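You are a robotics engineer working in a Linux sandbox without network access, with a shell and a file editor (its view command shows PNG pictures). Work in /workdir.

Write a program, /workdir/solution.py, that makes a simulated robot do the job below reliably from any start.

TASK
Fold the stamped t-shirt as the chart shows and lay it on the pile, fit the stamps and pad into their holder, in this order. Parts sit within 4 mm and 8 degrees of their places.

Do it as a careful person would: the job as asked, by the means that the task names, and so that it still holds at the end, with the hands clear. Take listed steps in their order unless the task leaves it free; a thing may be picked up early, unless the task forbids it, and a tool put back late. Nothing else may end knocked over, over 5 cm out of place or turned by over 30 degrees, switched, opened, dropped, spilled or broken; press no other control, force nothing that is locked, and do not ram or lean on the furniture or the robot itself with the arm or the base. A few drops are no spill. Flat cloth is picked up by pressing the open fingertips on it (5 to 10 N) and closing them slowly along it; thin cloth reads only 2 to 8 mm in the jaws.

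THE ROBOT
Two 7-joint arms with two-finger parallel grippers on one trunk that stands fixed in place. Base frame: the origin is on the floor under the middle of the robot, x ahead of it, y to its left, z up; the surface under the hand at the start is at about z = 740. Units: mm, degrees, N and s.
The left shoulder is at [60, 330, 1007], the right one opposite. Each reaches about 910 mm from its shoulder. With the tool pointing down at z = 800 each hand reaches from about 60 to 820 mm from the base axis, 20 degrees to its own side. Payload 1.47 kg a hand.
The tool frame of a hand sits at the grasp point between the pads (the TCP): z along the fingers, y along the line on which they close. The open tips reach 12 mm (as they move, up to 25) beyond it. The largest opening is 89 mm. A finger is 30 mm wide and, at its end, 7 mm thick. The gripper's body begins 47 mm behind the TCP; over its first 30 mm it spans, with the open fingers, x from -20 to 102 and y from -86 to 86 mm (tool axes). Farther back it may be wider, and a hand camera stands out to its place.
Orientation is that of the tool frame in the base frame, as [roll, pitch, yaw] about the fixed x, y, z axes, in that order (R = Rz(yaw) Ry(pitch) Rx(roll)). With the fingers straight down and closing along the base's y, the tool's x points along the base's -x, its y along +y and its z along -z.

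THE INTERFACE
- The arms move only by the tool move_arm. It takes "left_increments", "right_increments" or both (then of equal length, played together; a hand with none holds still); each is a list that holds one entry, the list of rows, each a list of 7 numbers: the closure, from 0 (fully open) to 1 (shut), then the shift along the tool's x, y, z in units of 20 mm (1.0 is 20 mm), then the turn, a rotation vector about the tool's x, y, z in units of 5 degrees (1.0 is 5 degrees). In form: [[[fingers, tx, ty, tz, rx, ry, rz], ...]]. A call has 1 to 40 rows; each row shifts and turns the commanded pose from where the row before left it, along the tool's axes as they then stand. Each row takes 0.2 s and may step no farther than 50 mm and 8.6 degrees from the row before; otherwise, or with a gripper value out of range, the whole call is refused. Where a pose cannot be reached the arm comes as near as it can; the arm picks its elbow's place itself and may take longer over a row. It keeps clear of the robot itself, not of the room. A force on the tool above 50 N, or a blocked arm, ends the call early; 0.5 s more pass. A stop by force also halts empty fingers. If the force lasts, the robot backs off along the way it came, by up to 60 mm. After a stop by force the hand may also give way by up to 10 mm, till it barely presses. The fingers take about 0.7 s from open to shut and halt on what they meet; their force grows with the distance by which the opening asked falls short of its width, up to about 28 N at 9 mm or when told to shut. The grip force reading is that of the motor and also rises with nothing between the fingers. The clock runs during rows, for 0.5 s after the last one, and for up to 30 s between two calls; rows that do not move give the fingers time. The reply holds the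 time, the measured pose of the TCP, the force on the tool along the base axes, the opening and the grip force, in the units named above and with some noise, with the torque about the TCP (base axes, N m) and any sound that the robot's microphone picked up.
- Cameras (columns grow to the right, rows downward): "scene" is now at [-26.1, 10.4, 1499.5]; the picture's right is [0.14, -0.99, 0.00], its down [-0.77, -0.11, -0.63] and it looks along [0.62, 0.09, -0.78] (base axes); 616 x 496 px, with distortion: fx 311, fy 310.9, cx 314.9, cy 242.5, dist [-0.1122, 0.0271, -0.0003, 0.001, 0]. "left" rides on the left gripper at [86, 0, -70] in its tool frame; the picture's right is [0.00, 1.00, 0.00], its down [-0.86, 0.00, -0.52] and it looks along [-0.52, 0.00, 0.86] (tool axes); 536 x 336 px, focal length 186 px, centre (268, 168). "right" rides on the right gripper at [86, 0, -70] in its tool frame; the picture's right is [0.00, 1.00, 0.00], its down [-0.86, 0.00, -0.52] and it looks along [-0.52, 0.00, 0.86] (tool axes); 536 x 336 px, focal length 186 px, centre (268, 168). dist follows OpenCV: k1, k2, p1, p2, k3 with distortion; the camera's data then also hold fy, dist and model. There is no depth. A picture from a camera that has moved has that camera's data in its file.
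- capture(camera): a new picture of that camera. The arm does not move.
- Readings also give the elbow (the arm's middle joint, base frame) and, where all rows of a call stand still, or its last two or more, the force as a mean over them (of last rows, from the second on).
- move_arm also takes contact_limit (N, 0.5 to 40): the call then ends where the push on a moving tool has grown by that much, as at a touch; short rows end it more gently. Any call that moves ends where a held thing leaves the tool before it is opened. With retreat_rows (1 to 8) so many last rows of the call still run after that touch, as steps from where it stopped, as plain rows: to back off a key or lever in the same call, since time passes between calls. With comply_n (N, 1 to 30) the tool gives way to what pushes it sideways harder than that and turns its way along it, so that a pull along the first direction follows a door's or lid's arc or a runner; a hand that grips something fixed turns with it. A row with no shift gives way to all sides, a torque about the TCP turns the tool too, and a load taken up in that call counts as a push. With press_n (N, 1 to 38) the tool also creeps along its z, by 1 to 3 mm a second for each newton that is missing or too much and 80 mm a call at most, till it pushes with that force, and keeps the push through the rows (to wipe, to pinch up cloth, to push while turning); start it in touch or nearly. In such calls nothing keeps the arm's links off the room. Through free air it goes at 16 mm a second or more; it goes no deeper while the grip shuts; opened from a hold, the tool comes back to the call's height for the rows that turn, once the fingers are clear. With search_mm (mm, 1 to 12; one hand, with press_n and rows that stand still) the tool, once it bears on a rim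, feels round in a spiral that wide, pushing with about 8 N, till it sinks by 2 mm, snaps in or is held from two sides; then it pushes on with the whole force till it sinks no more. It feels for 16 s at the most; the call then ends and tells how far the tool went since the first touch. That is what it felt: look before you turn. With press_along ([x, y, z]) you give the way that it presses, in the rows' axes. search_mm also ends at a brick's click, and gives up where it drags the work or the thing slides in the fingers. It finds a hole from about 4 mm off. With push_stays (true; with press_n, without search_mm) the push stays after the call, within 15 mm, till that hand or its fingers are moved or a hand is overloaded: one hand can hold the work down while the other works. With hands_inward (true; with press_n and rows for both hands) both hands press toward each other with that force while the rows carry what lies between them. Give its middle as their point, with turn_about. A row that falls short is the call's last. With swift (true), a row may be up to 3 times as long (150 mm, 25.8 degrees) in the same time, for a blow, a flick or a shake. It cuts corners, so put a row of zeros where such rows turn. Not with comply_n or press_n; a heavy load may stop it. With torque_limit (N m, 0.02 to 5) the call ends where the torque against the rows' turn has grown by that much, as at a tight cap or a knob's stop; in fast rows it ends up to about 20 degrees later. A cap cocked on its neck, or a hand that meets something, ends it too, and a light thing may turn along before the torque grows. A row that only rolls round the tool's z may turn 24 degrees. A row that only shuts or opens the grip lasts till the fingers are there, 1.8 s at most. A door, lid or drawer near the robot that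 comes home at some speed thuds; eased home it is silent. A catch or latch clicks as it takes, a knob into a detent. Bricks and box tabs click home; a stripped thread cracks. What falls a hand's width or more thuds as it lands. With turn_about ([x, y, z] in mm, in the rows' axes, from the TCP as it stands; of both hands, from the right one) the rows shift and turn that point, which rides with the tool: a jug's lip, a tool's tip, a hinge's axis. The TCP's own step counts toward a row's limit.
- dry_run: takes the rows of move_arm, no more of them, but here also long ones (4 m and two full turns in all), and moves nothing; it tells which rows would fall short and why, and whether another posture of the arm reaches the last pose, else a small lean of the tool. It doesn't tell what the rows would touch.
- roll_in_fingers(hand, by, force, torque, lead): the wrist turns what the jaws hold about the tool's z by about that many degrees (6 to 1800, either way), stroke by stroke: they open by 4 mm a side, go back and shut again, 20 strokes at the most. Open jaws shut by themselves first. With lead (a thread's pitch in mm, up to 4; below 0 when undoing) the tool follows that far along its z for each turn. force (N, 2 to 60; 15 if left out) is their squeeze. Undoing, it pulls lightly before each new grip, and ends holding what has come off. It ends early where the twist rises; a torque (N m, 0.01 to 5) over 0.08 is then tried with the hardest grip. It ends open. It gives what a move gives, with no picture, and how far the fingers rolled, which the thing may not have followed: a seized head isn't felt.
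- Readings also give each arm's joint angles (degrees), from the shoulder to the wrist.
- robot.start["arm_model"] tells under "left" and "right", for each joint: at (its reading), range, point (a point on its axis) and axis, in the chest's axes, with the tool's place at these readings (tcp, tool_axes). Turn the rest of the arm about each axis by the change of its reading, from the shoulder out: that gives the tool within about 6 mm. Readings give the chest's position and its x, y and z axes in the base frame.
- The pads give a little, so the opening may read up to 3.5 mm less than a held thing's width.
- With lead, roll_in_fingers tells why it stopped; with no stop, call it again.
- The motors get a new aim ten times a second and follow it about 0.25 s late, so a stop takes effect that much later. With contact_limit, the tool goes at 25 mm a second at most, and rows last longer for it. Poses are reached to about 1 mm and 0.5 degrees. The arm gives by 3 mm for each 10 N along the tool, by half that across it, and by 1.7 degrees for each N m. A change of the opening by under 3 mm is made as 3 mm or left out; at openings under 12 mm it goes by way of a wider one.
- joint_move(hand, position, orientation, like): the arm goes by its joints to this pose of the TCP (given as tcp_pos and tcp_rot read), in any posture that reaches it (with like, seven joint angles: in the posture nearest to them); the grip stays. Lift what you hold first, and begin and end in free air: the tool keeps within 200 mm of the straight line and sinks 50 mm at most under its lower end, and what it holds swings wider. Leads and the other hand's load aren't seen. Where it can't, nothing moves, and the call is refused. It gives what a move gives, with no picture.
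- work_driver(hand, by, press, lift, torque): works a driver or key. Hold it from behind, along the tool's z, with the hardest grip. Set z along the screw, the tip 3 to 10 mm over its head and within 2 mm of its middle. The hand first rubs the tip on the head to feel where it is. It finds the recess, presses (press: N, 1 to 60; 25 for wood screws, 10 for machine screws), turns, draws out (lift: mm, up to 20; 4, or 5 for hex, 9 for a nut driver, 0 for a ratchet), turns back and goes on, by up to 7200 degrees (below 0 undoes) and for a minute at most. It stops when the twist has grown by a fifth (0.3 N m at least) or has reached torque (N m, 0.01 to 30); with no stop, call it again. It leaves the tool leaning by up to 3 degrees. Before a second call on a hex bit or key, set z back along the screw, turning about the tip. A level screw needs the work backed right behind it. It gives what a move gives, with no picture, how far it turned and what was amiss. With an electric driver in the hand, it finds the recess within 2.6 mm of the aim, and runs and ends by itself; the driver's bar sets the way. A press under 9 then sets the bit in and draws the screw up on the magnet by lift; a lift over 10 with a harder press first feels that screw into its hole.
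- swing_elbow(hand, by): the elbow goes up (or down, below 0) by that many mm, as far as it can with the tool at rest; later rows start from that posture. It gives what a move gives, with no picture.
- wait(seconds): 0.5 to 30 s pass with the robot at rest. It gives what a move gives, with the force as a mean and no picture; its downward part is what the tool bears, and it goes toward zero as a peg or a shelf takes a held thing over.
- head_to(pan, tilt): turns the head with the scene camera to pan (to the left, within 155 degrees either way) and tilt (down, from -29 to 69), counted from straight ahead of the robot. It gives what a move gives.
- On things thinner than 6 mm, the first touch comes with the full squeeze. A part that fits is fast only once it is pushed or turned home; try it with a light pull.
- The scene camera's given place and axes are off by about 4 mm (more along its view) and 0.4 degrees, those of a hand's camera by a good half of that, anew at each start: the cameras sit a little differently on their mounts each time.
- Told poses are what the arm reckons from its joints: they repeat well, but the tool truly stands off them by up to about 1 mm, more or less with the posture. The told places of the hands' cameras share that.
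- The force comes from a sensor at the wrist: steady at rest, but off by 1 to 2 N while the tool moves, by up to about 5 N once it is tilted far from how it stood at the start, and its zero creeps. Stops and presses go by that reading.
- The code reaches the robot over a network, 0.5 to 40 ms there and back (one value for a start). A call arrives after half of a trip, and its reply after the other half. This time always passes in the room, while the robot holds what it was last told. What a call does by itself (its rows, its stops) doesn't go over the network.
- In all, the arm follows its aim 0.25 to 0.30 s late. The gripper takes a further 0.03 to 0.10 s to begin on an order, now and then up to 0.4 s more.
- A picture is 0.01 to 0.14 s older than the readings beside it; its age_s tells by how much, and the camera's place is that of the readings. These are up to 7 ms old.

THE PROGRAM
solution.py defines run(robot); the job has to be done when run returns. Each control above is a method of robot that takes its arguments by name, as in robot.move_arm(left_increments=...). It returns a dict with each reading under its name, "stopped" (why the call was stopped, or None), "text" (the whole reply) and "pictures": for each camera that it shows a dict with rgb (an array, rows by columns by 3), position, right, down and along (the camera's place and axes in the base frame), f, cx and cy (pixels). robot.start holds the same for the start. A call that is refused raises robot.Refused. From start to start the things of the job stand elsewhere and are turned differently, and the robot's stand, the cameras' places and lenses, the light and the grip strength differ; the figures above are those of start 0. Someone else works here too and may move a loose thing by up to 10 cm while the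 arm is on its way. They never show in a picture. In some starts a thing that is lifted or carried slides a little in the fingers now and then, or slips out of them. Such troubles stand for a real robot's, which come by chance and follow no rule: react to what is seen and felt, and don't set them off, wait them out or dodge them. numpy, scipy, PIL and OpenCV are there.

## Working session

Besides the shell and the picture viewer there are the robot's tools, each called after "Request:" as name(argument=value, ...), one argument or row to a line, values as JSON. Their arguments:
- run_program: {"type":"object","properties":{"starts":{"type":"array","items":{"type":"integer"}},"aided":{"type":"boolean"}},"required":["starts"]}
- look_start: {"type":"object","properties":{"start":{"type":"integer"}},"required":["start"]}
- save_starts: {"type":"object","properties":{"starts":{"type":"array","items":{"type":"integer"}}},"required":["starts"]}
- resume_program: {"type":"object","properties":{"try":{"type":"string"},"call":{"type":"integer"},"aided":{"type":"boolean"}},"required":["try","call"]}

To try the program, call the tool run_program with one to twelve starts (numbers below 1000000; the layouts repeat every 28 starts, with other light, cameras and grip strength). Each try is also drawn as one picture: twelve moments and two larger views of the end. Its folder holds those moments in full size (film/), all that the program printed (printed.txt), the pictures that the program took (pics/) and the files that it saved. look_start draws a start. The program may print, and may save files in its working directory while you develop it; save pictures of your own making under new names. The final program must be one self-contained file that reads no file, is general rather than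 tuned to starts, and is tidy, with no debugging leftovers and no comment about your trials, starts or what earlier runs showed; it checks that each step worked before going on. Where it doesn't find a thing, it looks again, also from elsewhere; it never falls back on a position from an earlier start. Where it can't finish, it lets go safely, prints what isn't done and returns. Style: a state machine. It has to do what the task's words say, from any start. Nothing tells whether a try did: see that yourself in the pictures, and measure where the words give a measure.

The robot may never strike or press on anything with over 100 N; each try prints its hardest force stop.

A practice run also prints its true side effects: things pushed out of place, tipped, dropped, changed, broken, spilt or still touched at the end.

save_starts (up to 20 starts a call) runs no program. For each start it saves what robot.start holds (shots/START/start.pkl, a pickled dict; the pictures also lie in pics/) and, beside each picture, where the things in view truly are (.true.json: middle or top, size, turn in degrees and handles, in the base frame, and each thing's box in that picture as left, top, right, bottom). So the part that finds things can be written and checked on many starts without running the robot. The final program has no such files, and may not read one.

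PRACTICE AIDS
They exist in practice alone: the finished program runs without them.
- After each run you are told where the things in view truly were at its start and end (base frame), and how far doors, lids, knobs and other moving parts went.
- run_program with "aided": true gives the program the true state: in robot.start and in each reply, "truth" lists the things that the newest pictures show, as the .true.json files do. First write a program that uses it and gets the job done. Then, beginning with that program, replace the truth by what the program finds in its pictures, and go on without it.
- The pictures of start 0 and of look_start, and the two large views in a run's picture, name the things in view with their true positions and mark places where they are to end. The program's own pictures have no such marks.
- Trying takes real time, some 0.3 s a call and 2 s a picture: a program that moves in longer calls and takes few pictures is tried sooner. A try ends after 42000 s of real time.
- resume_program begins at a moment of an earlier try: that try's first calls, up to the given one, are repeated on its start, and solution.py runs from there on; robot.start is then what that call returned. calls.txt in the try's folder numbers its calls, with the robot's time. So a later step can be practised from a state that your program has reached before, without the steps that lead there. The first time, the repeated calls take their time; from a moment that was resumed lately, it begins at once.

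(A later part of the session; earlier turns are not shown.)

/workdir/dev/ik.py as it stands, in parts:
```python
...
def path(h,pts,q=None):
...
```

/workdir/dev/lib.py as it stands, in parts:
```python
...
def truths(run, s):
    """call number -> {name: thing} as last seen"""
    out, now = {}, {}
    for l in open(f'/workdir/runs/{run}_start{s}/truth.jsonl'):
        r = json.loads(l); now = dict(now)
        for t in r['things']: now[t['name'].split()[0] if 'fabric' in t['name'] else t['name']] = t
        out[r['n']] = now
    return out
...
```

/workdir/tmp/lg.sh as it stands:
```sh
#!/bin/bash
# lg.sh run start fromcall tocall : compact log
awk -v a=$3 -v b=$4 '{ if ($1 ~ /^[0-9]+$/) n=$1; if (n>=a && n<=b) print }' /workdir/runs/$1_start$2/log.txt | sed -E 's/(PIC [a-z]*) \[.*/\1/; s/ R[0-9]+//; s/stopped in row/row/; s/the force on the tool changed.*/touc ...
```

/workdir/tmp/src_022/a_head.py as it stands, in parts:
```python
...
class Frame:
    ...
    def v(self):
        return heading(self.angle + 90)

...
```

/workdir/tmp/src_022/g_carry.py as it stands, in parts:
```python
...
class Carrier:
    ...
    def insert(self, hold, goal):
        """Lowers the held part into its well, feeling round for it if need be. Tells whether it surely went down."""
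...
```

```bash
cd /workdir && cat dev/lib.py | head -60; python3 - <<'E'
import sys; sys.path.insert(0,'/workdir/dev')
from lib import *
T=truths('022','396')
last=None
for n in sorted(T):
    if n<255: continue
    t=T[n]; out=[]
    for k in t:
        if 'holder' in k or 'hex' in k: out.append((k[:7],t[k].get('centre'),t[k].get('yaw')))
    if out!=last: print(n,out)
    last=out
print(T[max(T)].keys())
print([v for k,v in T[max(T)].items() if 'hex' in k])
E
```

```text
"""Loads the sources as one module, plus helpers for offline checks."""
import glob, json, pickle, sys, types, time
import numpy as np, cv2
S = types.ModuleType('S'); sys.modules['S'] = S
exec(compile(''.join(open(f).read() for f in sorted(glob.glob('/workdir/src/[a-z]_*.py'))), 'src', 'exec'), S.__dict__)
def pic(f):
    p = json.load(open(f[:-4] + '.json')); p['rgb'] = cv2.imread(f)[:, :, ::-1].copy(); return p
def view(f, ref=None, mount=None):
    cam = f[:-4].split('_')[-1]; p = pic(f); m = np.zeros(6) if mount is None else mount
    r = ref or f[:f.rindex('/')] + '/000_%s.png' % cam
    return S.View(cam, p, m, S.table_colour(S.View(cam, pic(r), m)))
def truth(n):
    t = {}
    for c in ('left', 'right', 'scene'):
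        t.update({x['name']: x for x in json.load(open(f'/workdir/shots/{n}/pics/000_{c}.true.json'))['things']})
    return t
class Canvas:
    def __init__(s, v, grid, z=742, zoom=1):
        s.g, s.k = grid, zoom; rgb, seen = v.rectify(grid, z)
        s.im = np.clip(rgb * 230 / np.percentile(rgb[seen], 99.5) * (0.4 + 0.6 * seen[..., None]), 0, 255).astype(np.uint8)[::-1, ::-1, ::-1].copy()
        s.im = cv2.resize(s.im, None, fx=zoom, fy=zoom, interpolation=cv2.INTER_CUBIC)
    def px(s, xy):
        i = (np.array(s.g.shape) - 1 - s.g.index(np.asarray(xy, float)) + 0.5) * s.k - 0.5
        return np.int32(np.round(i[..., ::-1]))
    def poly(s, xy, col=(0, 0, 255), closed=True): cv2.polylines(s.im, [s.px(xy)], closed, col, 1)
    def dot(s, xy, col=(0, 0, 255), r=3): cv2.circle(s.im, tuple(map(int, s.px(xy))), r, col, -1)
    def mask(s, m, col=(255, 0, 255)):
        m = cv2.resize(np.uint8(m[::-1, ::-1]), s.im.shape[1::-1], interpolation=cv2.INTER_NEAREST)
        cv2.drawContours(s.im, cv2.findContours(m, cv2.RETR_LIST, cv2.CHAIN_APPROX_NONE)[0], -1, col, 1)
    def text(s, t, row=0, col=(255, 255, 255)): cv2.putText(s.im, str(t), (3, 12 + 13 * row), 0, 0.42, col, 1)
def sheet(cs, cols, out='/workdir/tmp/a.png'):
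    ims = [getattr(c, 'im', c) for c in cs]; H = max(i.shape[0] for i in ims); W = max(i.shape[1] for i in ims)
    o = np.zeros((-(-len(ims) // cols) * H, cols * W, 3), np.uint8)
    for k, i in enumerate(ims): o[k // cols * H:k // cols * H + i.shape[0], k % cols * W:k % cols * W + i.shape[1]] = i
    cv2.imwrite(out, o)
import re, os
def log(run, s):
    return open(f'/workdir/runs/{run}_start{s}/log.txt').read().split('\n')
def truths(run, s):
    """call number -> {name: thing} as last seen"""
    out, now = {}, {}
    for l in open(f'/workdir/runs/{run}_start{s}/truth.jsonl'):
        r = json.loads(l); now = dict(now)
        for t in r['things']: now[t['name'].split()[0] if 'fabric' in t['name'] else t['name']] = t
        out[r['n']] = now
    return out
def state(run, s, n):
    ks = sorted(int(re.findall(r'state_(\d+)', f)[0]) for f in glob.glob(f'/workdir/runs/{run}_start{s}/state_*.pkl'))
    k = max(k for k in ks if k <= n); return pickle.load(open(f'/workdir/runs/{run}_start{s}/state_{k}.pkl', 'rb'))[1]
def rview(run, s, n, later=False):
    f = rfile(run, s, n); cam = f[:-4].split('_')[-1]; d = state(run, s, n + 40 * later)
    return S.View(cam, pic(f), d['mounts'][cam], d['colours'][cam])
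def calls(run, s, pattern):
    return [int(l.split()[0]) for l in log(run, s) if re.search(pattern, l) and l[0].isdigit()]
KEY = {'square stamp': 'square', 'round stamp': 'round', 'hexagon stamp': 'hexagon', 'oblong stamp': 'oblong', 'ink pad': 'fabric', 'holder': 'stamp holder'}
def rfile(run, s, n):
    P = sorted((p for p in glob.glob(f'/workdir/runs/{run}_start{s}/pics/*.png') if '/000_' not in p), key=lambda p: int(p.split('/')[-1].split('_')[0]))
    C = calls(run, s, ' PIC '); return P[C.index(n) + len(P) - len(C)]
def titem(shape, t):
    x = t.get(KEY[shape.name])
255 [('stamp h', [645.0, -41.0, 754.0], 57.0), ('hexagon', [581.0, 344.0, 754.0], -172.0)]
256 [('stamp h', [677.0, -210.0, 753.0], 82.0), ('hexagon', [581.0, 344.0, 754.0], -172.0)]
257 [('stamp h', [679.0, -207.0, 755.0], 82.0), ('hexagon', [581.0, 344.0, 754.0], -172.0)]
258 [('stamp h', [678.0, -208.0, 749.0], 82.0), ('hexagon', [581.0, 344.0, 754.0], -172.0)]
259 [('stamp h', [678.0, -208.0, 748.0], 82.0), ('hexagon', [581.0, 344.0, 754.0], -172.0)]
282 [('stamp h', [678.0, -209.0, 748.0], 82.0), ('hexagon', [581.0, 344.0, 754.0], -172.0)]
310 [('stamp h', [678.0, -208.0, 748.0], 82.0), ('hexagon', [581.0, 344.0, 754.0], -172.0)]
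311 [('stamp h', [679.0, -208.0, 748.0], 82.0), ('hexagon', [581.0, 344.0, 754.0], -172.0)]
313 [('stamp h', [679.0, -209.0, 748.0], 82.0), ('hexagon', [581.0, 344.0, 754.0], -172.0)]
316 [('stamp h', [678.0, -209.0, 748.0], 82.0), ('hexagon', [581.0, 344.0, 754.0], -172.0)]
317 [('stamp h', [677.0, -210.0, 748.0], 82.0), ('hexagon', [581.0, 344.0, 754.0], -172.0)]
319 [('stamp h', [677.0, -209.0, 748.0], 82.0), ('hexagon', [581.0, 344.0, 754.0], -172.0)]
320 [('stamp h', [677.0, -208.0, 748.0], 81.0), ('hexagon', [581.0, 344.0, 754.0], -172.0)]
322 [('stamp h', [679.0, -208.0, 748.0], 82.0), ('hexagon', [581.0, 344.0, 754.0], -172.0)]
323 [('stamp h', [680.0, -208.0, 748.0], 82.0), ('hexagon', [581.0, 344.0, 754.0], -172.0)]
325 [('stamp h', [679.0, -210.0, 748.0], 83.0), ('hexagon', [581.0, 344.0, 754.0], -172.0)]
326 [('stamp h', [679.0, -211.0, 748.0], 83.0), ('hexagon', [581.0, 344.0, 754.0], -172.0)]
328 [('stamp h', [677.0, -210.0, 748.0], 82.0), ('hexagon', [581.0, 344.0, 754.0], -172.0)]
329 [('stamp h', [677.0, -210.0, 748.0], 81.0), ('hexagon', [581.0, 344.0, 754.0], -172.0)]
330 [('stamp h', [676.0, -210.0, 748.0], 81.0), ('hexagon', [581.0, 344.0, 754.0], -172.0)]
331 [('stamp h', [678.0, -208.0, 748.0], 81.0), ('hexagon', [581.0, 344.0, 754.0], -172.0)]
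332 [('stamp h', [678.0, -207.0, 748.0], 82.0), ('hexagon', [581.0, 344.0, 754.0], -172.0)]
334 [('stamp h', [679.0, -207.0, 748.0], 82.0), ('hexagon', [581.0, 344.0, 754.0], -172.0)]
335 [('stamp h', [680.0, -207.0, 748.0], 82.0), ('hexagon', [581.0, 344.0, 754.0], -172.0)]
337 [('stamp h', [680.0, -210.0, 748.0], 83.0), ('hexagon', [581.0, 344.0, 754.0], -172.0)]
340 [('stamp h', [678.0, -211.0, 748.0], 82.0), ('hexagon', [581.0, 344.0, 754.0], -172.0)]
341 [('stamp h', [677.0, -211.0, 748.0], 82.0), ('hexagon', [581.0, 344.0, 754.0], -172.0)]
343 [('stamp h', [677.0, -208.0, 748.0], 81.0), ('hexagon', [581.0, 344.0, 754.0], -172.0)]
345 [('stamp h', [677.0, -209.0, 748.0], 81.0), ('hexagon', [581.0, 344.0, 754.0], -172.0)]
346 [('stamp h', [678.0, -209.0, 748.0], 81.0), ('hexagon', [581.0, 344.0, 754.0], -172.0)]
365 [('stamp h', [676.0, -208.0, 748.0], 82.0), ('hexagon', [581.0, 344.0, 754.0], -172.0)]
376 [('stamp h', [676.0, -208.0, 748.0], 82.0), ('hexagon', [580.0, 344.0, 754.0], -171.0)]
377 [('stamp h', [676.0, -208.0, 748.0], 82.0), ('hexagon', [580.0, 121.0, 762.0], -172.0)]
378 [('stamp h', [676.0, -208.0, 748.0], 82.0), ('hexagon', [579.0, 119.0, 762.0], -172.0)]
379 [('stamp h', [676.0, -208.0, 748.0], 82.0), ('hexagon', [579.0, 120.0, 754.0], -172.0)]
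413 [('stamp h', [676.0, -208.0, 748.0], 82.0), ('hexagon', [579.0, 119.0, 754.0], -172.0)]
414 [('stamp h', [676.0, -208.0, 748.0], 82.0), ('hexagon', [725.0, -169.0, 792.0], -162.0)]
415 [('stamp h', [676.0, -208.0, 748.0], 82.0), ('hexagon', [740.0, -276.0, 779.0], -159.0)]
417 [('stamp h', [676.0, -208.0, 748.0], 82.0), ('hexagon', [696.0, -271.0, 775.0], -157.0)]
418 [('stamp h', [676.0, -208.0, 748.0], 82.0), ('hexagon', [696.0, -271.0, 778.0], -157.0)]
419 [('stamp h', [677.0, -209.0, 748.0], 82.0), ('hexagon', [697.0, -271.0, 762.0], -157.0)]
420 [('stamp h', [676.0, -209.0, 748.0], 82.0), ('hexagon', [696.0, -271.0, 764.0], -157.0)]
421 [('stamp h', [676.0, -209.0, 748.0], 82.0), ('hexagon', [696.0, -270.0, 764.0], -158.0)]
422 [('stamp h', [676.0, -209.0, 748.0], 82.0), ('hexagon', [696.0, -270.0, 762.0], -158.0)]
423 [('stamp h', [676.0, -209.0, 748.0], 82.0), ('hexagon', [696.0, -270.0, 765.0], -158.0)]
424 [('stamp h', [676.0, -208.0, 748.0], 82.0), ('hexagon', [696.0, -269.0, 765.0], -157.0)]
425 [('stamp h', [676.0, -207.0, 748.0], 82.0), ('hexagon', [697.0, -267.0, 762.0], -157.0)]
426 [('stamp h', [676.0, -207.0, 748.0], 82.0), ('hexagon', [695.0, -268.0, 764.0], -157.0)]
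427 [('stamp h', [677.0, -209.0, 748.0], 82.0), ('hexagon', [699.0, -271.0, 766.0], -158.0)]
428 [('stamp h', [677.0, -209.0, 748.0], 82.0), ('hexagon', [699.0, -271.0, 762.0], -157.0)]
429 [('stamp h', [677.0, -209.0, 748.0], 82.0), ('hexagon', [699.0, -271.0, 764.0], -157.0)]
430 [('stamp h', [677.0, -210.0, 748.0], 82.0), ('hexagon', [697.0, -272.0, 765.0], -158.0)]
431 [('stamp h', [677.0, -210.0, 748.0], 82.0), ('hexagon', [697.0, -272.0, 762.0], -157.0)]
432 [('stamp h', [676.0, -210.0, 748.0], 82.0), ('hexagon', [696.0, -272.0, 765.0], -157.0)]
433 [('stamp h', [675.0, -208.0, 748.0], 81.0), ('hexagon', [695.0, -269.0, 764.0], -158.0)]
434 [('stamp h', [675.0, -208.0, 748.0], 82.0), ('hexagon', [695.0, -269.0, 762.0], -157.0)]
435 [('stamp h', [675.0, -208.0, 748.0], 81.0), ('hexagon', [694.0, -269.0, 764.0], -157.0)]
436 [('stamp h', [677.0, -207.0, 748.0], 82.0), ('hexagon', [699.0, -268.0, 765.0], -158.0)]
437 [('stamp h', [677.0, -207.0, 748.0], 83.0), ('hexagon', [700.0, -268.0, 762.0], -158.0)]
438 [('stamp h', [677.0, -207.0, 748.0], 83.0), ('hexagon', [699.0, -269.0, 764.0], -158.0)]
439 [('stamp h', [677.0, -210.0, 748.0], 82.0), ('hexagon', [698.0, -272.0, 765.0], -158.0)]
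440 [('stamp h', [677.0, -210.0, 748.0], 82.0), ('hexagon', [698.0, -272.0, 762.0], -158.0)]
441 [('stamp h', [677.0, -210.0, 748.0], 82.0), ('hexagon', [698.0, -272.0, 764.0], -158.0)]
442 [('stamp h', [676.0, -210.0, 748.0], 81.0), ('hexagon', [695.0, -272.0, 766.0], -157.0)]
443 [('stamp h', [676.0, -210.0, 748.0], 81.0), ('hexagon', [695.0, -273.0, 762.0], -157.0)]
444 [('stamp h', [675.0, -210.0, 748.0], 81.0), ('hexagon', [695.0, -273.0, 764.0], -157.0)]
445 [('stamp h', [673.0, -208.0, 748.0], 81.0), ('hexagon', [693.0, -269.0, 766.0], -158.0)]
446 [('stamp h', [673.0, -208.0, 748.0], 81.0), ('hexagon', [693.0, -269.0, 762.0], -158.0)]
447 [('stamp h', [673.0, -208.0, 748.0], 81.0), ('hexagon', [692.0, -270.0, 765.0], -158.0)]
448 [('stamp h', [676.0, -207.0, 748.0], 82.0), ('hexagon', [697.0, -268.0, 765.0], -158.0)]
449 [('stamp h', [676.0, -206.0, 748.0], 82.0), ('hexagon', [697.0, -266.0, 762.0], -157.0)]
450 [('stamp h', [676.0, -206.0, 748.0], 82.0), ('hexagon', [697.0, -267.0, 764.0], -157.0)]
451 [('stamp h', [678.0, -208.0, 748.0], 83.0), ('hexagon', [700.0, -270.0, 765.0], -157.0)]
452 [('stamp h', [679.0, -209.0, 748.0], 83.0), ('hexagon', [701.0, -271.0, 762.0], -158.0)]
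453 [('stamp h', [679.0, -209.0, 748.0], 83.0), ('hexagon', [700.0, -271.0, 764.0], -158.0)]
454 [('stamp h', [677.0, -211.0, 748.0], 81.0), ('hexagon', [697.0, -273.0, 766.0], -158.0)]
455 [('stamp h', [676.0, -212.0, 748.0], 81.0), ('hexagon', [696.0, -274.0, 762.0], -158.0)]
456 [('stamp h', [676.0, -210.0, 748.0], 82.0), ('hexagon', [696.0, -271.0, 765.0], -158.0)]
457 [('stamp h', [676.0, -210.0, 748.0], 82.0), ('hexagon', [696.0, -270.0, 762.0], -158.0)]
473 [('stamp h', [677.0, -210.0, 748.0], 82.0), ('hexagon', [697.0, -270.0, 762.0], -158.0)]
475 [('stamp h', [676.0, -210.0, 748.0], 82.0), ('hexagon', [696.0, -270.0, 762.0], -158.0)]
478 [('stamp h', [676.0, -209.0, 748.0], 82.0), ('hexagon', [696.0, -270.0, 762.0], -158.0)]
481 [('stamp h', [677.0, -210.0, 748.0], 82.0), ('hexagon', [697.0, -270.0, 762.0], -158.0)]
482 [('stamp h', [678.0, -210.0, 748.0], 82.0), ('hexagon', [698.0, -270.0, 762.0], -158.0)]
483 [('stamp h', [678.0, -210.0, 748.0], 82.0), ('hexagon', [698.0, -271.0, 762.0], -158.0)]
484 [('stamp h', [677.0, -210.0, 748.0], 82.0), ('hexagon', [697.0, -271.0, 762.0], -158.0)]
485 [('stamp h', [677.0, -211.0, 748.0], 81.0), ('hexagon', [697.0, -271.0, 762.0], -158.0)]
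487 [('stamp h', [676.0, -210.0, 748.0], 82.0), ('hexagon', [696.0, -270.0, 762.0], -158.0)]
488 [('stamp h', [676.0, -209.0, 748.0], 82.0), ('hexagon', [696.0, -269.0, 762.0], -158.0)]
489 [('stamp h', [676.0, -209.0, 748.0], 82.0), ('hexagon', [696.0, -269.0, 762.0], -157.0)]
490 [('stamp h', [677.0, -209.0, 748.0], 82.0), ('hexagon', [697.0, -270.0, 762.0], -158.0)]
491 [('stamp h', [678.0, -209.0, 748.0], 82.0), ('hexagon', [698.0, -270.0, 762.0], -158.0)]
493 [('stamp h', [678.0, -211.0, 748.0], 82.0), ('hexagon', [698.0, -271.0, 762.0], -158.0)]
494 [('stamp h', [678.0, -211.0, 748.0], 82.0), ('hexagon', [698.0, -272.0, 762.0], -158.0)]
496 [('stamp h', [675.0, -211.0, 748.0], 82.0), ('hexagon', [695.0, -272.0, 762.0], -158.0)]
499 [('stamp h', [674.0, -211.0, 748.0], 82.0), ('hexagon', [694.0, -271.0, 762.0], -158.0)]
500 [('stamp h', [673.0, -211.0, 748.0], 82.0), ('hexagon', [693.0, -271.0, 762.0], -158.0)]
502 [('stamp h', [677.0, -208.0, 748.0], 82.0), ('hexagon', [696.0, -268.0, 762.0], -158.0)]
503 [('stamp h', [677.0, -208.0, 748.0], 82.0), ('hexagon', [697.0, -268.0, 762.0], -158.0)]
505 [('stamp h', [679.0, -209.0, 748.0], 82.0), ('hexagon', [699.0, -269.0, 762.0], -158.0)]
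506 [('stamp h', [679.0, -210.0, 748.0], 82.0), ('hexagon', [699.0, -270.0, 762.0], -158.0)]
512 [('stamp h', [679.0, -210.0, 748.0], 82.0), ('hexagon', [700.0, -271.0, 762.0], -158.0)]
519 [('stamp h', [679.0, -210.0, 748.0], 82.0), ('hexagon', [747.0, -279.0, 792.0], -159.0)]
521 [('stamp h', [679.0, -210.0, 748.0], 82.0), ('hexagon', [703.0, -273.0, 791.0], -158.0)]
522 [('stamp h', [679.0, -210.0, 748.0], 82.0), ('hexagon', [705.0, -271.0, 776.0], -158.0)]
523 [('stamp h', [679.0, -210.0, 748.0], 82.0), ('hexagon', [705.0, -272.0, 771.0], -158.0)]
524 [('stamp h', [679.0, -210.0, 748.0], 82.0), ('hexagon', [704.0, -271.0, 773.0], -158.0)]
525 [('stamp h', [679.0, -210.0, 748.0], 82.0), ('hexagon', [702.0, -272.0, 774.0], -158.0)]
526 [('stamp h', [679.0, -210.0, 748.0], 82.0), ('hexagon', [702.0, -272.0, 771.0], -158.0)]
527 [('stamp h', [679.0, -210.0, 748.0], 82.0), ('hexagon', [702.0, -272.0, 774.0], -158.0)]
528 [('stamp h', [679.0, -210.0, 748.0], 82.0), ('hexagon', [704.0, -270.0, 774.0], -158.0)]
529 [('stamp h', [679.0, -210.0, 748.0], 82.0), ('hexagon', [704.0, -270.0, 771.0], -158.0)]
530 [('stamp h', [679.0, -210.0, 748.0], 82.0), ('hexagon', [704.0, -270.0, 773.0], -158.0)]
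531 [('stamp h', [679.0, -210.0, 748.0], 82.0), ('hexagon', [705.0, -272.0, 774.0], -158.0)]
532 [('stamp h', [679.0, -210.0, 748.0], 82.0), ('hexagon', [705.0, -272.0, 771.0], -158.0)]
533 [('stamp h', [679.0, -210.0, 748.0], 82.0), ('hexagon', [705.0, -273.0, 774.0], -158.0)]
534 [('stamp h', [679.0, -210.0, 748.0], 82.0), ('hexagon', [704.0, -273.0, 774.0], -158.0)]
535 [('stamp h', [679.0, -210.0, 748.0], 82.0), ('hexagon', [704.0, -273.0, 771.0], -158.0)]
536 [('stamp h', [679.0, -210.0, 748.0], 82.0), ('hexagon', [704.0, -273.0, 773.0], -158.0)]
537 [('stamp h', [679.0, -210.0, 748.0], 82.0), ('hexagon', [702.0, -270.0, 774.0], -158.0)]
538 [('stamp h', [680.0, -210.0, 748.0], 82.0), ('hexagon', [702.0, -270.0, 762.0], -158.0)]
546 [('stamp h', [681.0, -209.0, 748.0], 82.0), ('hexagon', [702.0, -270.0, 762.0], -158.0)]
552 [('stamp h', [681.0, -209.0, 748.0], 82.0), ('hexagon', [703.0, -270.0, 762.0], -158.0)]
553 [('stamp h', [681.0, -209.0, 748.0], 82.0), ('hexagon', [750.0, -279.0, 791.0], -158.0)]
554 [('stamp h', [681.0, -209.0, 748.0], 82.0), ('hexagon', [750.0, -280.0, 791.0], -158.0)]
555 [('stamp h', [681.0, -209.0, 748.0], 82.0), ('hexagon', [706.0, -272.0, 773.0], -157.0)]
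556 [('stamp h', [681.0, -209.0, 748.0], 82.0), ('hexagon', [706.0, -272.0, 775.0], -157.0)]
557 [('stamp h', [681.0, -209.0, 748.0], 82.0), ('hexagon', [707.0, -272.0, 771.0], -157.0)]
558 [('stamp h', [681.0, -209.0, 748.0], 82.0), ('hexagon', [707.0, -272.0, 774.0], -157.0)]
559 [('stamp h', [681.0, -209.0, 748.0], 82.0), ('hexagon', [705.0, -272.0, 774.0], -157.0)]
560 [('stamp h', [681.0, -209.0, 748.0], 82.0), ('hexagon', [705.0, -272.0, 771.0], -157.0)]
561 [('stamp h', [681.0, -209.0, 748.0], 82.0), ('hexagon', [704.0, -272.0, 773.0], -157.0)]
562 [('stamp h', [681.0, -209.0, 748.0], 82.0), ('hexagon', [708.0, -270.0, 775.0], -157.0)]
563 [('stamp h', [681.0, -209.0, 748.0], 82.0), ('hexagon', [708.0, -270.0, 771.0], -157.0)]
564 [('stamp h', [681.0, -209.0, 748.0], 82.0), ('hexagon', [707.0, -270.0, 773.0], -157.0)]
565 [('stamp h', [681.0, -209.0, 748.0], 82.0), ('hexagon', [709.0, -272.0, 774.0], -158.0)]
566 [('stamp h', [681.0, -209.0, 748.0], 82.0), ('hexagon', [709.0, -273.0, 771.0], -158.0)]
567 [('stamp h', [681.0, -209.0, 748.0], 82.0), ('hexagon', [709.0, -273.0, 774.0], -158.0)]
568 [('stamp h', [681.0, -209.0, 748.0], 82.0), ('hexagon', [706.0, -273.0, 773.0], -157.0)]
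569 [('stamp h', [681.0, -209.0, 748.0], 82.0), ('hexagon', [707.0, -273.0, 771.0], -157.0)]
570 [('stamp h', [681.0, -209.0, 748.0], 82.0), ('hexagon', [706.0, -273.0, 774.0], -157.0)]
571 [('stamp h', [681.0, -209.0, 748.0], 82.0), ('hexagon', [705.0, -269.0, 774.0], -158.0)]
572 [('stamp h', [681.0, -209.0, 748.0], 82.0), ('hexagon', [706.0, -269.0, 771.0], -158.0)]
573 [('stamp h', [681.0, -209.0, 748.0], 82.0), ('hexagon', [705.0, -270.0, 774.0], -158.0)]
574 [('stamp h', [681.0, -209.0, 748.0], 82.0), ('hexagon', [708.0, -271.0, 773.0], -157.0)]
575 [('stamp h', [681.0, -209.0, 748.0], 82.0), ('hexagon', [709.0, -271.0, 771.0], -157.0)]
576 [('stamp h', [681.0, -209.0, 748.0], 82.0), ('hexagon', [709.0, -271.0, 774.0], -157.0)]
577 [('stamp h', [681.0, -209.0, 748.0], 82.0), ('hexagon', [708.0, -273.0, 774.0], -158.0)]
578 [('stamp h', [681.0, -209.0, 748.0], 82.0), ('hexagon', [709.0, -274.0, 771.0], -158.0)]
579 [('stamp h', [681.0, -209.0, 748.0], 82.0), ('hexagon', [708.0, -274.0, 774.0], -158.0)]
580 [('stamp h', [681.0, -209.0, 748.0], 82.0), ('hexagon', [704.0, -274.0, 774.0], -157.0)]
581 [('stamp h', [681.0, -209.0, 748.0], 82.0), ('hexagon', [705.0, -274.0, 771.0], -157.0)]
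582 [('stamp h', [681.0, -209.0, 748.0], 82.0), ('hexagon', [704.0, -274.0, 773.0], -157.0)]
583 [('stamp h', [681.0, -209.0, 748.0], 82.0), ('hexagon', [703.0, -271.0, 774.0], -158.0)]
584 [('stamp h', [681.0, -209.0, 748.0], 82.0), ('hexagon', [703.0, -271.0, 762.0], -158.0)]
598 [('stamp h', [681.0, -209.0, 748.0], 82.0), ('hexagon', [703.0, -270.0, 762.0], -157.0)]
599 [('stamp h', [681.0, -209.0, 748.0], 82.0), ('hexagon', [749.0, -279.0, 790.0], -158.0)]
601 [('stamp h', [681.0, -209.0, 748.0], 82.0), ('hexagon', [706.0, -271.0, 771.0], -157.0)]
602 [('stamp h', [681.0, -209.0, 748.0], 82.0), ('hexagon', [705.0, -272.0, 773.0], -157.0)]
603 [('stamp h', [681.0, -209.0, 748.0], 82.0), ('hexagon', [705.0, -272.0, 771.0], -157.0)]
604 [('stamp h', [681.0, -209.0, 748.0], 82.0), ('hexagon', [705.0, -272.0, 773.0], -157.0)]
605 [('stamp h', [681.0, -209.0, 748.0], 82.0), ('hexagon', [705.0, -271.0, 774.0], -157.0)]
606 [('stamp h', [682.0, -210.0, 748.0], 83.0), ('hexagon', [703.0, -271.0, 762.0], -157.0)]
614 [('stamp h', [682.0, -210.0, 748.0], 83.0), ('hexagon', [704.0, -271.0, 762.0], -157.0)]
620 [('stamp h', [682.0, -211.0, 748.0], 82.0), ('hexagon', [703.0, -273.0, 762.0], -158.0)]
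621 [('stamp h', [682.0, -211.0, 748.0], 82.0), ('hexagon', [750.0, -278.0, 773.0], -157.0)]
623 [('stamp h', [682.0, -211.0, 748.0], 82.0), ('hexagon', [705.0, -273.0, 773.0], -157.0)]
624 [('stamp h', [682.0, -211.0, 748.0], 82.0), ('hexagon', [705.0, -272.0, 776.0], -157.0)]
625 [('stamp h', [682.0, -211.0, 748.0], 82.0), ('hexagon', [705.0, -272.0, 771.0], -157.0)]
626 [('stamp h', [682.0, -211.0, 748.0], 82.0), ('hexagon', [705.0, -272.0, 773.0], -157.0)]
627 [('stamp h', [682.0, -211.0, 748.0], 82.0), ('hexagon', [704.0, -272.0, 774.0], -157.0)]
628 [('stamp h', [682.0, -211.0, 748.0], 83.0), ('hexagon', [704.0, -273.0, 762.0], -157.0)]
636 [('stamp h', [682.0, -211.0, 748.0], 83.0), ('hexagon', [705.0, -272.0, 762.0], -157.0)]
637 [('stamp h', [682.0, -211.0, 748.0], 83.0), ('hexagon', [704.0, -272.0, 762.0], -157.0)]
642 [('stamp h', [682.0, -211.0, 748.0], 83.0), ('hexagon', [705.0, -273.0, 762.0], -157.0)]
643 [('stamp h', [682.0, -211.0, 748.0], 83.0), ('hexagon', [751.0, -280.0, 773.0], -158.0)]
645 [('stamp h', [682.0, -211.0, 748.0], 83.0), ('hexagon', [707.0, -273.0, 773.0], -157.0)]
646 [('stamp h', [682.0, -211.0, 748.0], 83.0), ('hexagon', [707.0, -273.0, 776.0], -156.0)]
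647 [('stamp h', [682.0, -211.0, 748.0], 83.0), ('hexagon', [708.0, -273.0, 771.0], -157.0)]
648 [('stamp h', [682.0, -211.0, 748.0], 83.0), ('hexagon', [707.0, -272.0, 773.0], -157.0)]
649 [('stamp h', [682.0, -211.0, 748.0], 83.0), ('hexagon', [706.0, -273.0, 774.0], -157.0)]
650 [('stamp h', [683.0, -211.0, 748.0], 83.0), ('hexagon', [706.0, -273.0, 762.0], -157.0)]
658 [('stamp h', [683.0, -211.0, 748.0], 83.0), ('hexagon', [706.0, -272.0, 762.0], -157.0)]
664 [('stamp h', [683.0, -211.0, 748.0], 83.0), ('hexagon', [705.0, -273.0, 762.0], -157.0)]
665 [('stamp h', [683.0, -212.0, 748.0], 83.0), ('hexagon', [753.0, -279.0, 773.0], -157.0)]
667 [('stamp h', [683.0, -212.0, 748.0], 83.0), ('hexagon', [709.0, -273.0, 772.0], -157.0)]
668 [('stamp h', [683.0, -212.0, 748.0], 83.0), ('hexagon', [709.0, -273.0, 775.0], -156.0)]
669 [('stamp h', [683.0, -212.0, 748.0], 83.0), ('hexagon', [709.0, -273.0, 771.0], -157.0)]
670 [('stamp h', [683.0, -212.0, 748.0], 83.0), ('hexagon', [709.0, -273.0, 774.0], -157.0)]
671 [('stamp h', [683.0, -212.0, 748.0], 83.0), ('hexagon', [707.0, -273.0, 774.0], -157.0)]
672 [('stamp h', [684.0, -212.0, 748.0], 83.0), ('hexagon', [708.0, -273.0, 762.0], -157.0)]
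673 [('stamp h', [684.0, -212.0, 748.0], 83.0), ('hexagon', [708.0, -273.0, 762.0], -156.0)]
dict_keys(['stamped t-shirt', 'stamp holder', 'round', 'square', 'hexagon', 'oblong', 'fabric', 'folded t-shirt', 'folding chart', 'side bar', 'bar tray', 'long bar'])
[{'name': 'hexagon fabric stamp', 'centre': [708.0, -273.0, 762.0], 'size': [39.0, 45.0, 28.0], 'yaw': -156.0, 'tilt': 0, 'foot_top_z': [748.0, 776.0]}]
```

```bash
cd /workdir && tmp/lg.sh 022 396 542 612 150
```

```text
542 sight<carry PIC right
  .. sight hexagon(699.9,-270.3,82.5)
== FIT call 542 t 894
543 travel<close_view 6 t896 r[683, -231, 924] j[29, -18, -82] o88.7 F[0, 0, 0] 
544 close_view<sight_holder PIC right
545 travel 9 t899 r[690, -270, 819] j[3, -17, 15] o0.0 F[-1, 0, -1] 
546 touch_down 8 t900 r[689, -271, 804] j[0, -19, 17] o0.0 F[0, 0, 0] STOP row 6 (right hand): touch
547 feel_seat<fit 3 t902 r[689, -270, 844] j[3, -17, 15] o88.7 F[0, 0, 0] 
  .. feel_seat ('hexagon stamp', False, np.float64(755.4))
  .. plan ('hexagon(699.9,-270.3,82.5)', 'hexagon(699.8,-271.7,82.2)', 'right', 0.0, 0)
548 travel<approach 13 t906 r[744, -275, 850] j[37, -32, -155] o56.8 F[-1, 0, 0] 
549 sight<approach PIC right
  .. sight hexagon(697.9,-268.8,82.3)
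550 carry 4 t907 r[699, -269, 813] j[38, -33, -150] o56.8 F[0, 0, 0] 
551 carry 1 t909 r[697, -269, 790] j[37, -33, -149] o56.8 F[-1, 0, 0] 
552 grip<carry 1 t910 r[697, -269, 790] j[37, -33, -149] o38.8 F[-2, 0, 0] 
553 skim<carry 3 t911 r[745, -278, 820] j[36, -32, -154] o38.8 F[0, 0, 0] 
554 insert<carry PIC right
555 skim<insert 4 t913 r[701, -271, 801] j[39, -34, -149] o38.8 F[0, 0, 0] 
556 lower<insert 2 t914 r[701, -270, 803] j[39, -34, -150] o38.8 F[0, 0, -1] 
557 lower<insert 7 t915 r[702, -271, 800] j[39, -34, -150] o38.8 F[0, 0, 0] STOP row 3 (right hand): touch
  .. lower 16.7
558 insert<carry 1 t916 r[702, -271, 802] j[39, -34, -150] o38.8 F[0, 0, 0] 
559 lower<insert 2 t916 r[700, -271, 802] j[39, -34, -149] o38.8 F[-1, 0, 0] 
560 lower<insert 6 t918 r[700, -271, 799] j[39, -34, -149] o38.8 F[-1, 0, 1] STOP row 3 (right hand): touch
  .. lower 16.4
561 insert<carry 1 t918 r[699, -270, 801] j[38, -34, -149] o38.8 F[0, 0, 0] 
562 lower<insert 2 t920 r[702, -269, 803] j[39, -34, -150] o38.8 F[0, 0, 0] 
563 lower<insert 7 t921 r[703, -269, 799] j[38, -34, -150] o38.8 F[-1, 0, 1] STOP row 3 (right hand): touch
  .. lower 16.2
564 insert<carry 1 t921 r[702, -269, 801] j[39, -34, -150] o38.8 F[0, 0, 0] 
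565 lower<insert 2 t922 r[704, -271, 802] j[38, -34, -150] o38.8 F[0, 0, 0] 
566 lower<insert 6 t924 r[704, -272, 799] j[38, -34, -150] o38.8 F[-1, 0, 0] STOP row 3 (right hand): touch
  .. lower 16.1
567 insert<carry 1 t924 r[704, -272, 802] j[38, -34, -150] o38.8 F[0, 0, 0] 
568 lower<insert 2 t925 r[702, -272, 801] j[38, -34, -150] o38.8 F[0, 0, 0] 
569 lower<insert 6 t926 r[702, -272, 799] j[38, -34, -150] o38.8 F[0, 0, 0] STOP row 3 (right hand): touch
  .. lower 16.3
570 insert<carry 1 t927 r[701, -272, 802] j[38, -34, -150] o38.8 F[0, 0, 0] 
571 lower<insert 2 t928 r[700, -268, 802] j[38, -34, -149] o38.8 F[-1, 0, 0] 
572 lower<insert 7 t930 r[700, -268, 799] j[38, -34, -149] o38.8 F[-1, 0, 0] STOP row 3 (right hand): touch
  .. lower 15.9
573 insert<carry 1 t930 r[700, -268, 802] j[38, -34, -149] o38.8 F[0, 0, 0] 
574 lower<insert 2 t931 r[703, -270, 801] j[38, -34, -150] o38.8 F[-1, 0, 0] 
575 lower<insert 6 t932 r[704, -270, 799] j[38, -34, -150] o38.8 F[-1, 0, 0] STOP row 3 (right hand): touch
  .. lower 16.1
576 insert<carry 1 t933 r[704, -270, 802] j[38, -34, -150] o38.8 F[0, 0, 0] 
577 lower<insert 2 t934 r[704, -272, 802] j[38, -34, -150] o38.8 F[0, 0, -1] 
578 lower<insert 6 t935 r[704, -273, 799] j[38, -34, -150] o38.8 F[0, 0, 0] STOP row 3 (right hand): touch
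  .. lower 16.1
579 insert<carry 1 t936 r[703, -272, 802] j[38, -33, -150] o38.8 F[0, 0, 0] 
580 lower<insert 2 t937 r[699, -273, 802] j[38, -34, -150] o38.8 F[0, 0, 0] 
581 lower<insert 6 t938 r[700, -273, 799] j[38, -34, -150] o38.8 F[-1, 0, 0] STOP row 3 (right hand): touch
  .. lower 15.7
582 insert<carry 1 t939 r[700, -273, 801] j[38, -34, -150] o38.8 F[0, 0, 0] 
583 lower<insert 2 t940 r[698, -270, 802] j[38, -33, -149] o38.8 F[0, 0, 0] 
584 lower<insert 7 t942 r[698, -270, 790] j[38, -34, -149] o38.8 F[0, 0, 0] STOP row 6 (right hand): touch
  .. lower 7.0
585 grip<carry 1 t942 r[698, -270, 790] j[38, -34, -149] o46.8 F[0, 0, 0] 
586 lift_off<carry 3 t944 r[698, -270, 825] j[39, -32, -150] o46.8 F[0, 0, 0] 
587 carry 2 t945 r[744, -278, 843] j[37, -32, -155] o88.7 F[0, 0, 0] 
588 sight<carry PIC right
  .. sight hexagon(701.7,-271.3,81.1)
== FIT call 588 t 945
589 travel<close_view 6 t947 r[685, -231, 924] j[29, -18, -82] o88.7 F[0, 0, 0] 
590 close_view<sight_holder PIC right
591 travel 9 t950 r[691, -272, 820] j[4, -17, 15] o0.0 F[0, 0, 0] 
592 touch_down 8 t952 r[690, -271, 804] j[0, -19, 17] o0.0 F[0, 0, 1] STOP row 6 (right hand): touch
593 feel_seat<fit 3 t953 r[690, -271, 845] j[3, -18, 15] o88.7 F[0, 0, 0] 
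  .. feel_seat ('hexagon stamp', False, np.float64(755.3))
  .. plan ('hexagon(701.7,-271.3,81.1)', 'hexagon(700.8,-271.2,82.4)', 'right', 0.0, 0)
594 travel<approach 13 t956 r[746, -278, 851] j[37, -32, -154] o56.8 F[0, 0, 0] 
595 sight<approach PIC right
  .. sight hexagon(698.9,-270.0,82.4)
596 carry 4 t958 r[698, -270, 811] j[38, -32, -149] o56.8 F[0, 0, 0] 
597 carry 1 t959 r[700, -270, 790] j[37, -33, -149] o56.8 F[0, 0, 0] 
598 grip<carry 1 t961 r[700, -270, 790] j[37, -34, -149] o38.8 F[0, 0, 0] 
599 skim<carry 3 t962 r[745, -278, 820] j[37, -34, -154] o38.8 F[0, 0, 0] 
600 insert<carry PIC right
601 skim<insert 4 t964 r[702, -270, 802] j[39, -34, -150] o38.8 F[0, 0, 2] 
602 lower<insert 2 t965 r[702, -271, 803] j[39, -34, -150] o38.8 F[0, 0, 0] 
603 lower<insert 7 t966 r[702, -271, 802] j[38, -34, -150] o38.8 F[0, 0, 0] STOP row 3 (right hand): touch
  .. lower 18.8
604 insert<carry 1 t967 r[702, -271, 804] j[39, -34, -150] o38.8 F[0, 0, 0] 
605 lower<insert 2 t968 r[701, -270, 805] j[39, -34, -150] o38.8 F[0, 0, 0] 
606 lower<insert 7 t969 r[700, -271, 792] j[38, -34, -150] o38.8 F[0, 0, 1] STOP row 6 (right hand): touch
  .. lower 9.4
607 grip<carry 1 t970 r[700, -271, 792] j[38, -34, -150] o46.8 F[0, 0, 0] 
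608 lift_off<carry 3 t971 r[699, -270, 827] j[40, -32, -150] o46.8 F[0, 0, 0] 
609 carry 2 t972 r[746, -277, 844] j[37, -32, -155] o88.7 F[0, 0, -1] 
610 sight<carry PIC right
  .. sight hexagon(701.8,-270.7,82.3)
== FIT call 610 t 972
611 travel<close_view 6 t974 r[684, -231, 923] j[30, -19, -82] o88.7 F[0, 0, 0] 
612 close_view<sight_holder PIC right
```

```bash
cd /workdir && cat > tmp/hist.py <<'E'
# hist.py run start key from to : true places of a part (and holder), when they change by >1.5
import sys; sys.path.insert(0,'/workdir/dev')
from lib import *
run,s,key,a,b=sys.argv[1:6]; T=truths(run,s); last=None; out=[]
for n in sorted(T):
    if not int(a)<=n<=int(b) or key not in T[n]: continue
    t=T[n][key]; v=np.array([*t['centre'],t['yaw'],t.get('tilt',0)])
    if last is None or np.abs(v-last).max()>1.5: out.append(f"{n}:{v.astype(int).tolist()}".replace(' ','')); last=v
print(' '.join(out))
E
grep "^==\|^!!\|  \.\. " runs/022_start404/log.txt | awk '/== FIT/{f=1} f' | cut -c1-110 | grep -v "lower" | head -48; python3 tmp/hist.py 022 404 oblong 0 999 | cut -c1-1500
```

```text
== FIT call 207 t 394
  .. plan ('square(529.3,337.1,0.6)', 'square(625.3,145.7,363.4)', 'left', 0.0, 0)
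  .. sight square(529.1,337.7,0.5)
== FIT call 224 t 414
  .. plan ('oblong(352.1,297.0,-89.2)', 'oblong(621.9,204.2,183.3)', 'left', 0.0, 0)
  .. sight oblong(351.7,296.9,-89.3)
== FIT call 238 t 432
  .. plan ('ink(437.4,328.3,-0.2)', 'ink(567.7,173.9,363.2)', 'left', 270.0, 0)
  .. sight ink(437.3,327.8,-0.4)
== FIT call 255 t 452
  .. plan ('hexagon(358.4,375.9,88.2)', 'hexagon(680.9,208.8,423.3)', 'left', 300.0, 0)
  .. sight hexagon(358.4,375.9,87.4)
== FIT call 269 t 472
  .. plan ('round(293.7,406.8,58.5)', 'round(683.5,148.5,363.1)', 'left', 0.0, 0)
  .. sight round(292.9,407.2,58.5)
== FIT call 284 t 493
== FEEL call 286 t 494
  .. feel_seat ('square stamp', False, np.float64(753.0))
  .. feel_seat ('round stamp', False, np.float64(757.1))
  .. feel_seat ('hexagon stamp', True, np.float64(748.5))
  .. feel_seat ('oblong stamp', True, np.float64(748.5))
  .. feel_seat ('ink pad', True, np.float64(748.3))
== FIT call 301 t 521
  .. feel_seat ('square stamp', False, np.float64(753.0))
  .. plan ('square(626.9,145.4,183.4)', 'square(627.6,145.1,183.4)', 'left', 270.0, 0)
  .. sight square(625.6,144.3,183.1)
  .. sight square(626.7,148.2,183.0)
== FIT call 358 t 580
  .. feel_seat ('round stamp', False, np.float64(757.4))
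  .. plan ('round(685.3,148.9,183.4)', 'round(688.2,151.7,183.2)', 'left', 180.0, 0)
  .. sight round(686.5,153.5,183.4)
  .. sight round(685.8,154.3,183.2)
== FIT call 415 t 642
  .. feel_seat ('square stamp', False, np.float64(751.6))
  .. plan ('square(626.7,148.2,183.0)', 'square(628.2,149.5,183.7)', 'left', 270.0, 0)
  .. sight square(627.1,149.7,183.8)
!! TROUBLE stopped in row 1 (left hand): the force on the tool changed by as much as was asked; the commanded 
== FIT call 426 t 660
  .. name_part square(628.1,150.3,3.7)
  .. feel_seat ('round stamp', False, np.float64(757.0))
  .. plan ('round(685.8,154.3,183.2)', 'round(687.2,154.8,183.7)', 'left', 180.0, 0)
  .. sight round(684.8,156.4,183.2)
  .. sight round(685.4,153.4,183.7)
== FIT call 487 t 726
  .. feel_seat ('square stamp', False, np.float64(752.2))
  .. plan ('square(628.1,150.3,3.7)', 'square(627.4,150.5,363.2)', 'left', 90.0, 0)
  .. sight square(626.9,150.0,3.4)
!! TROUBLE stopped in row 1 (left hand): the force on the tool changed by as much as was asked; the commanded 
0:[351,296,754,-89,0] 232:[620,250,780,-177,1] 234:[622,204,780,-177,0] 235:[622,203,783,-177,1] 236:[622,203,762,-177,0] 297:[624,203,762,-177,0] 310:[624,205,762,-177,0] 311:[625,200,769,-177,20] 312:[624,204,762,-177,0] 322:[626,205,762,-177,0] 337:[628,204,762,-177,0] 339:[626,203,762,-177,0] 342:[624,204,762,-177,0] 345:[625,206,762,-177,0] 346:[625,208,762,-177,0] 348:[628,206,762,-176,0] 351:[627,201,762,-178,0] 353:[626,204,762,-177,0] 355:[626,207,762,-177,0] 371:[624,208,762,-176,0] 424:[625,210,762,-176,0] 445:[626,208,762,-176,0] 459:[626,210,762,-176,0] 462:[627,207,762,-177,0] 468:[625,208,762,-177,0] 469:[623,209,762,-176,0] 471:[624,211,762,-176,0] 474:[628,209,762,-176,0] 477:[628,205,762,-178,0] 480:[623,208,762,-177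,0] 483:[625,208,762,-176,0] 496:[623,215,767,-176,13] 533:[623,214,768,-176,16] 534:[623,216,767,-176,14] 555:[621,217,767,-176,13] 557:[624,217,767,-176,13] 560:[625,215,767,-176,13] 562:[623,215,767,-177,13] 564:[621,215,767,-177,13] 568:[621,218,767,-176,13] 571:[623,216,767,-176,13] 572:[625,216,767,-176,13] 574:[624,212,767,-177,13] 576:[623,214,767,-177,13] 613:[625,214,767,-177,13] 616:[623,213,767,-178,13] 619:[622,215,767,-177,13] 625:[625,213,767,-176,13] 628:[625,211,767,-177,13] 631:[621,213,767,-178,13] 634:[624,213,767,-177,13]
```

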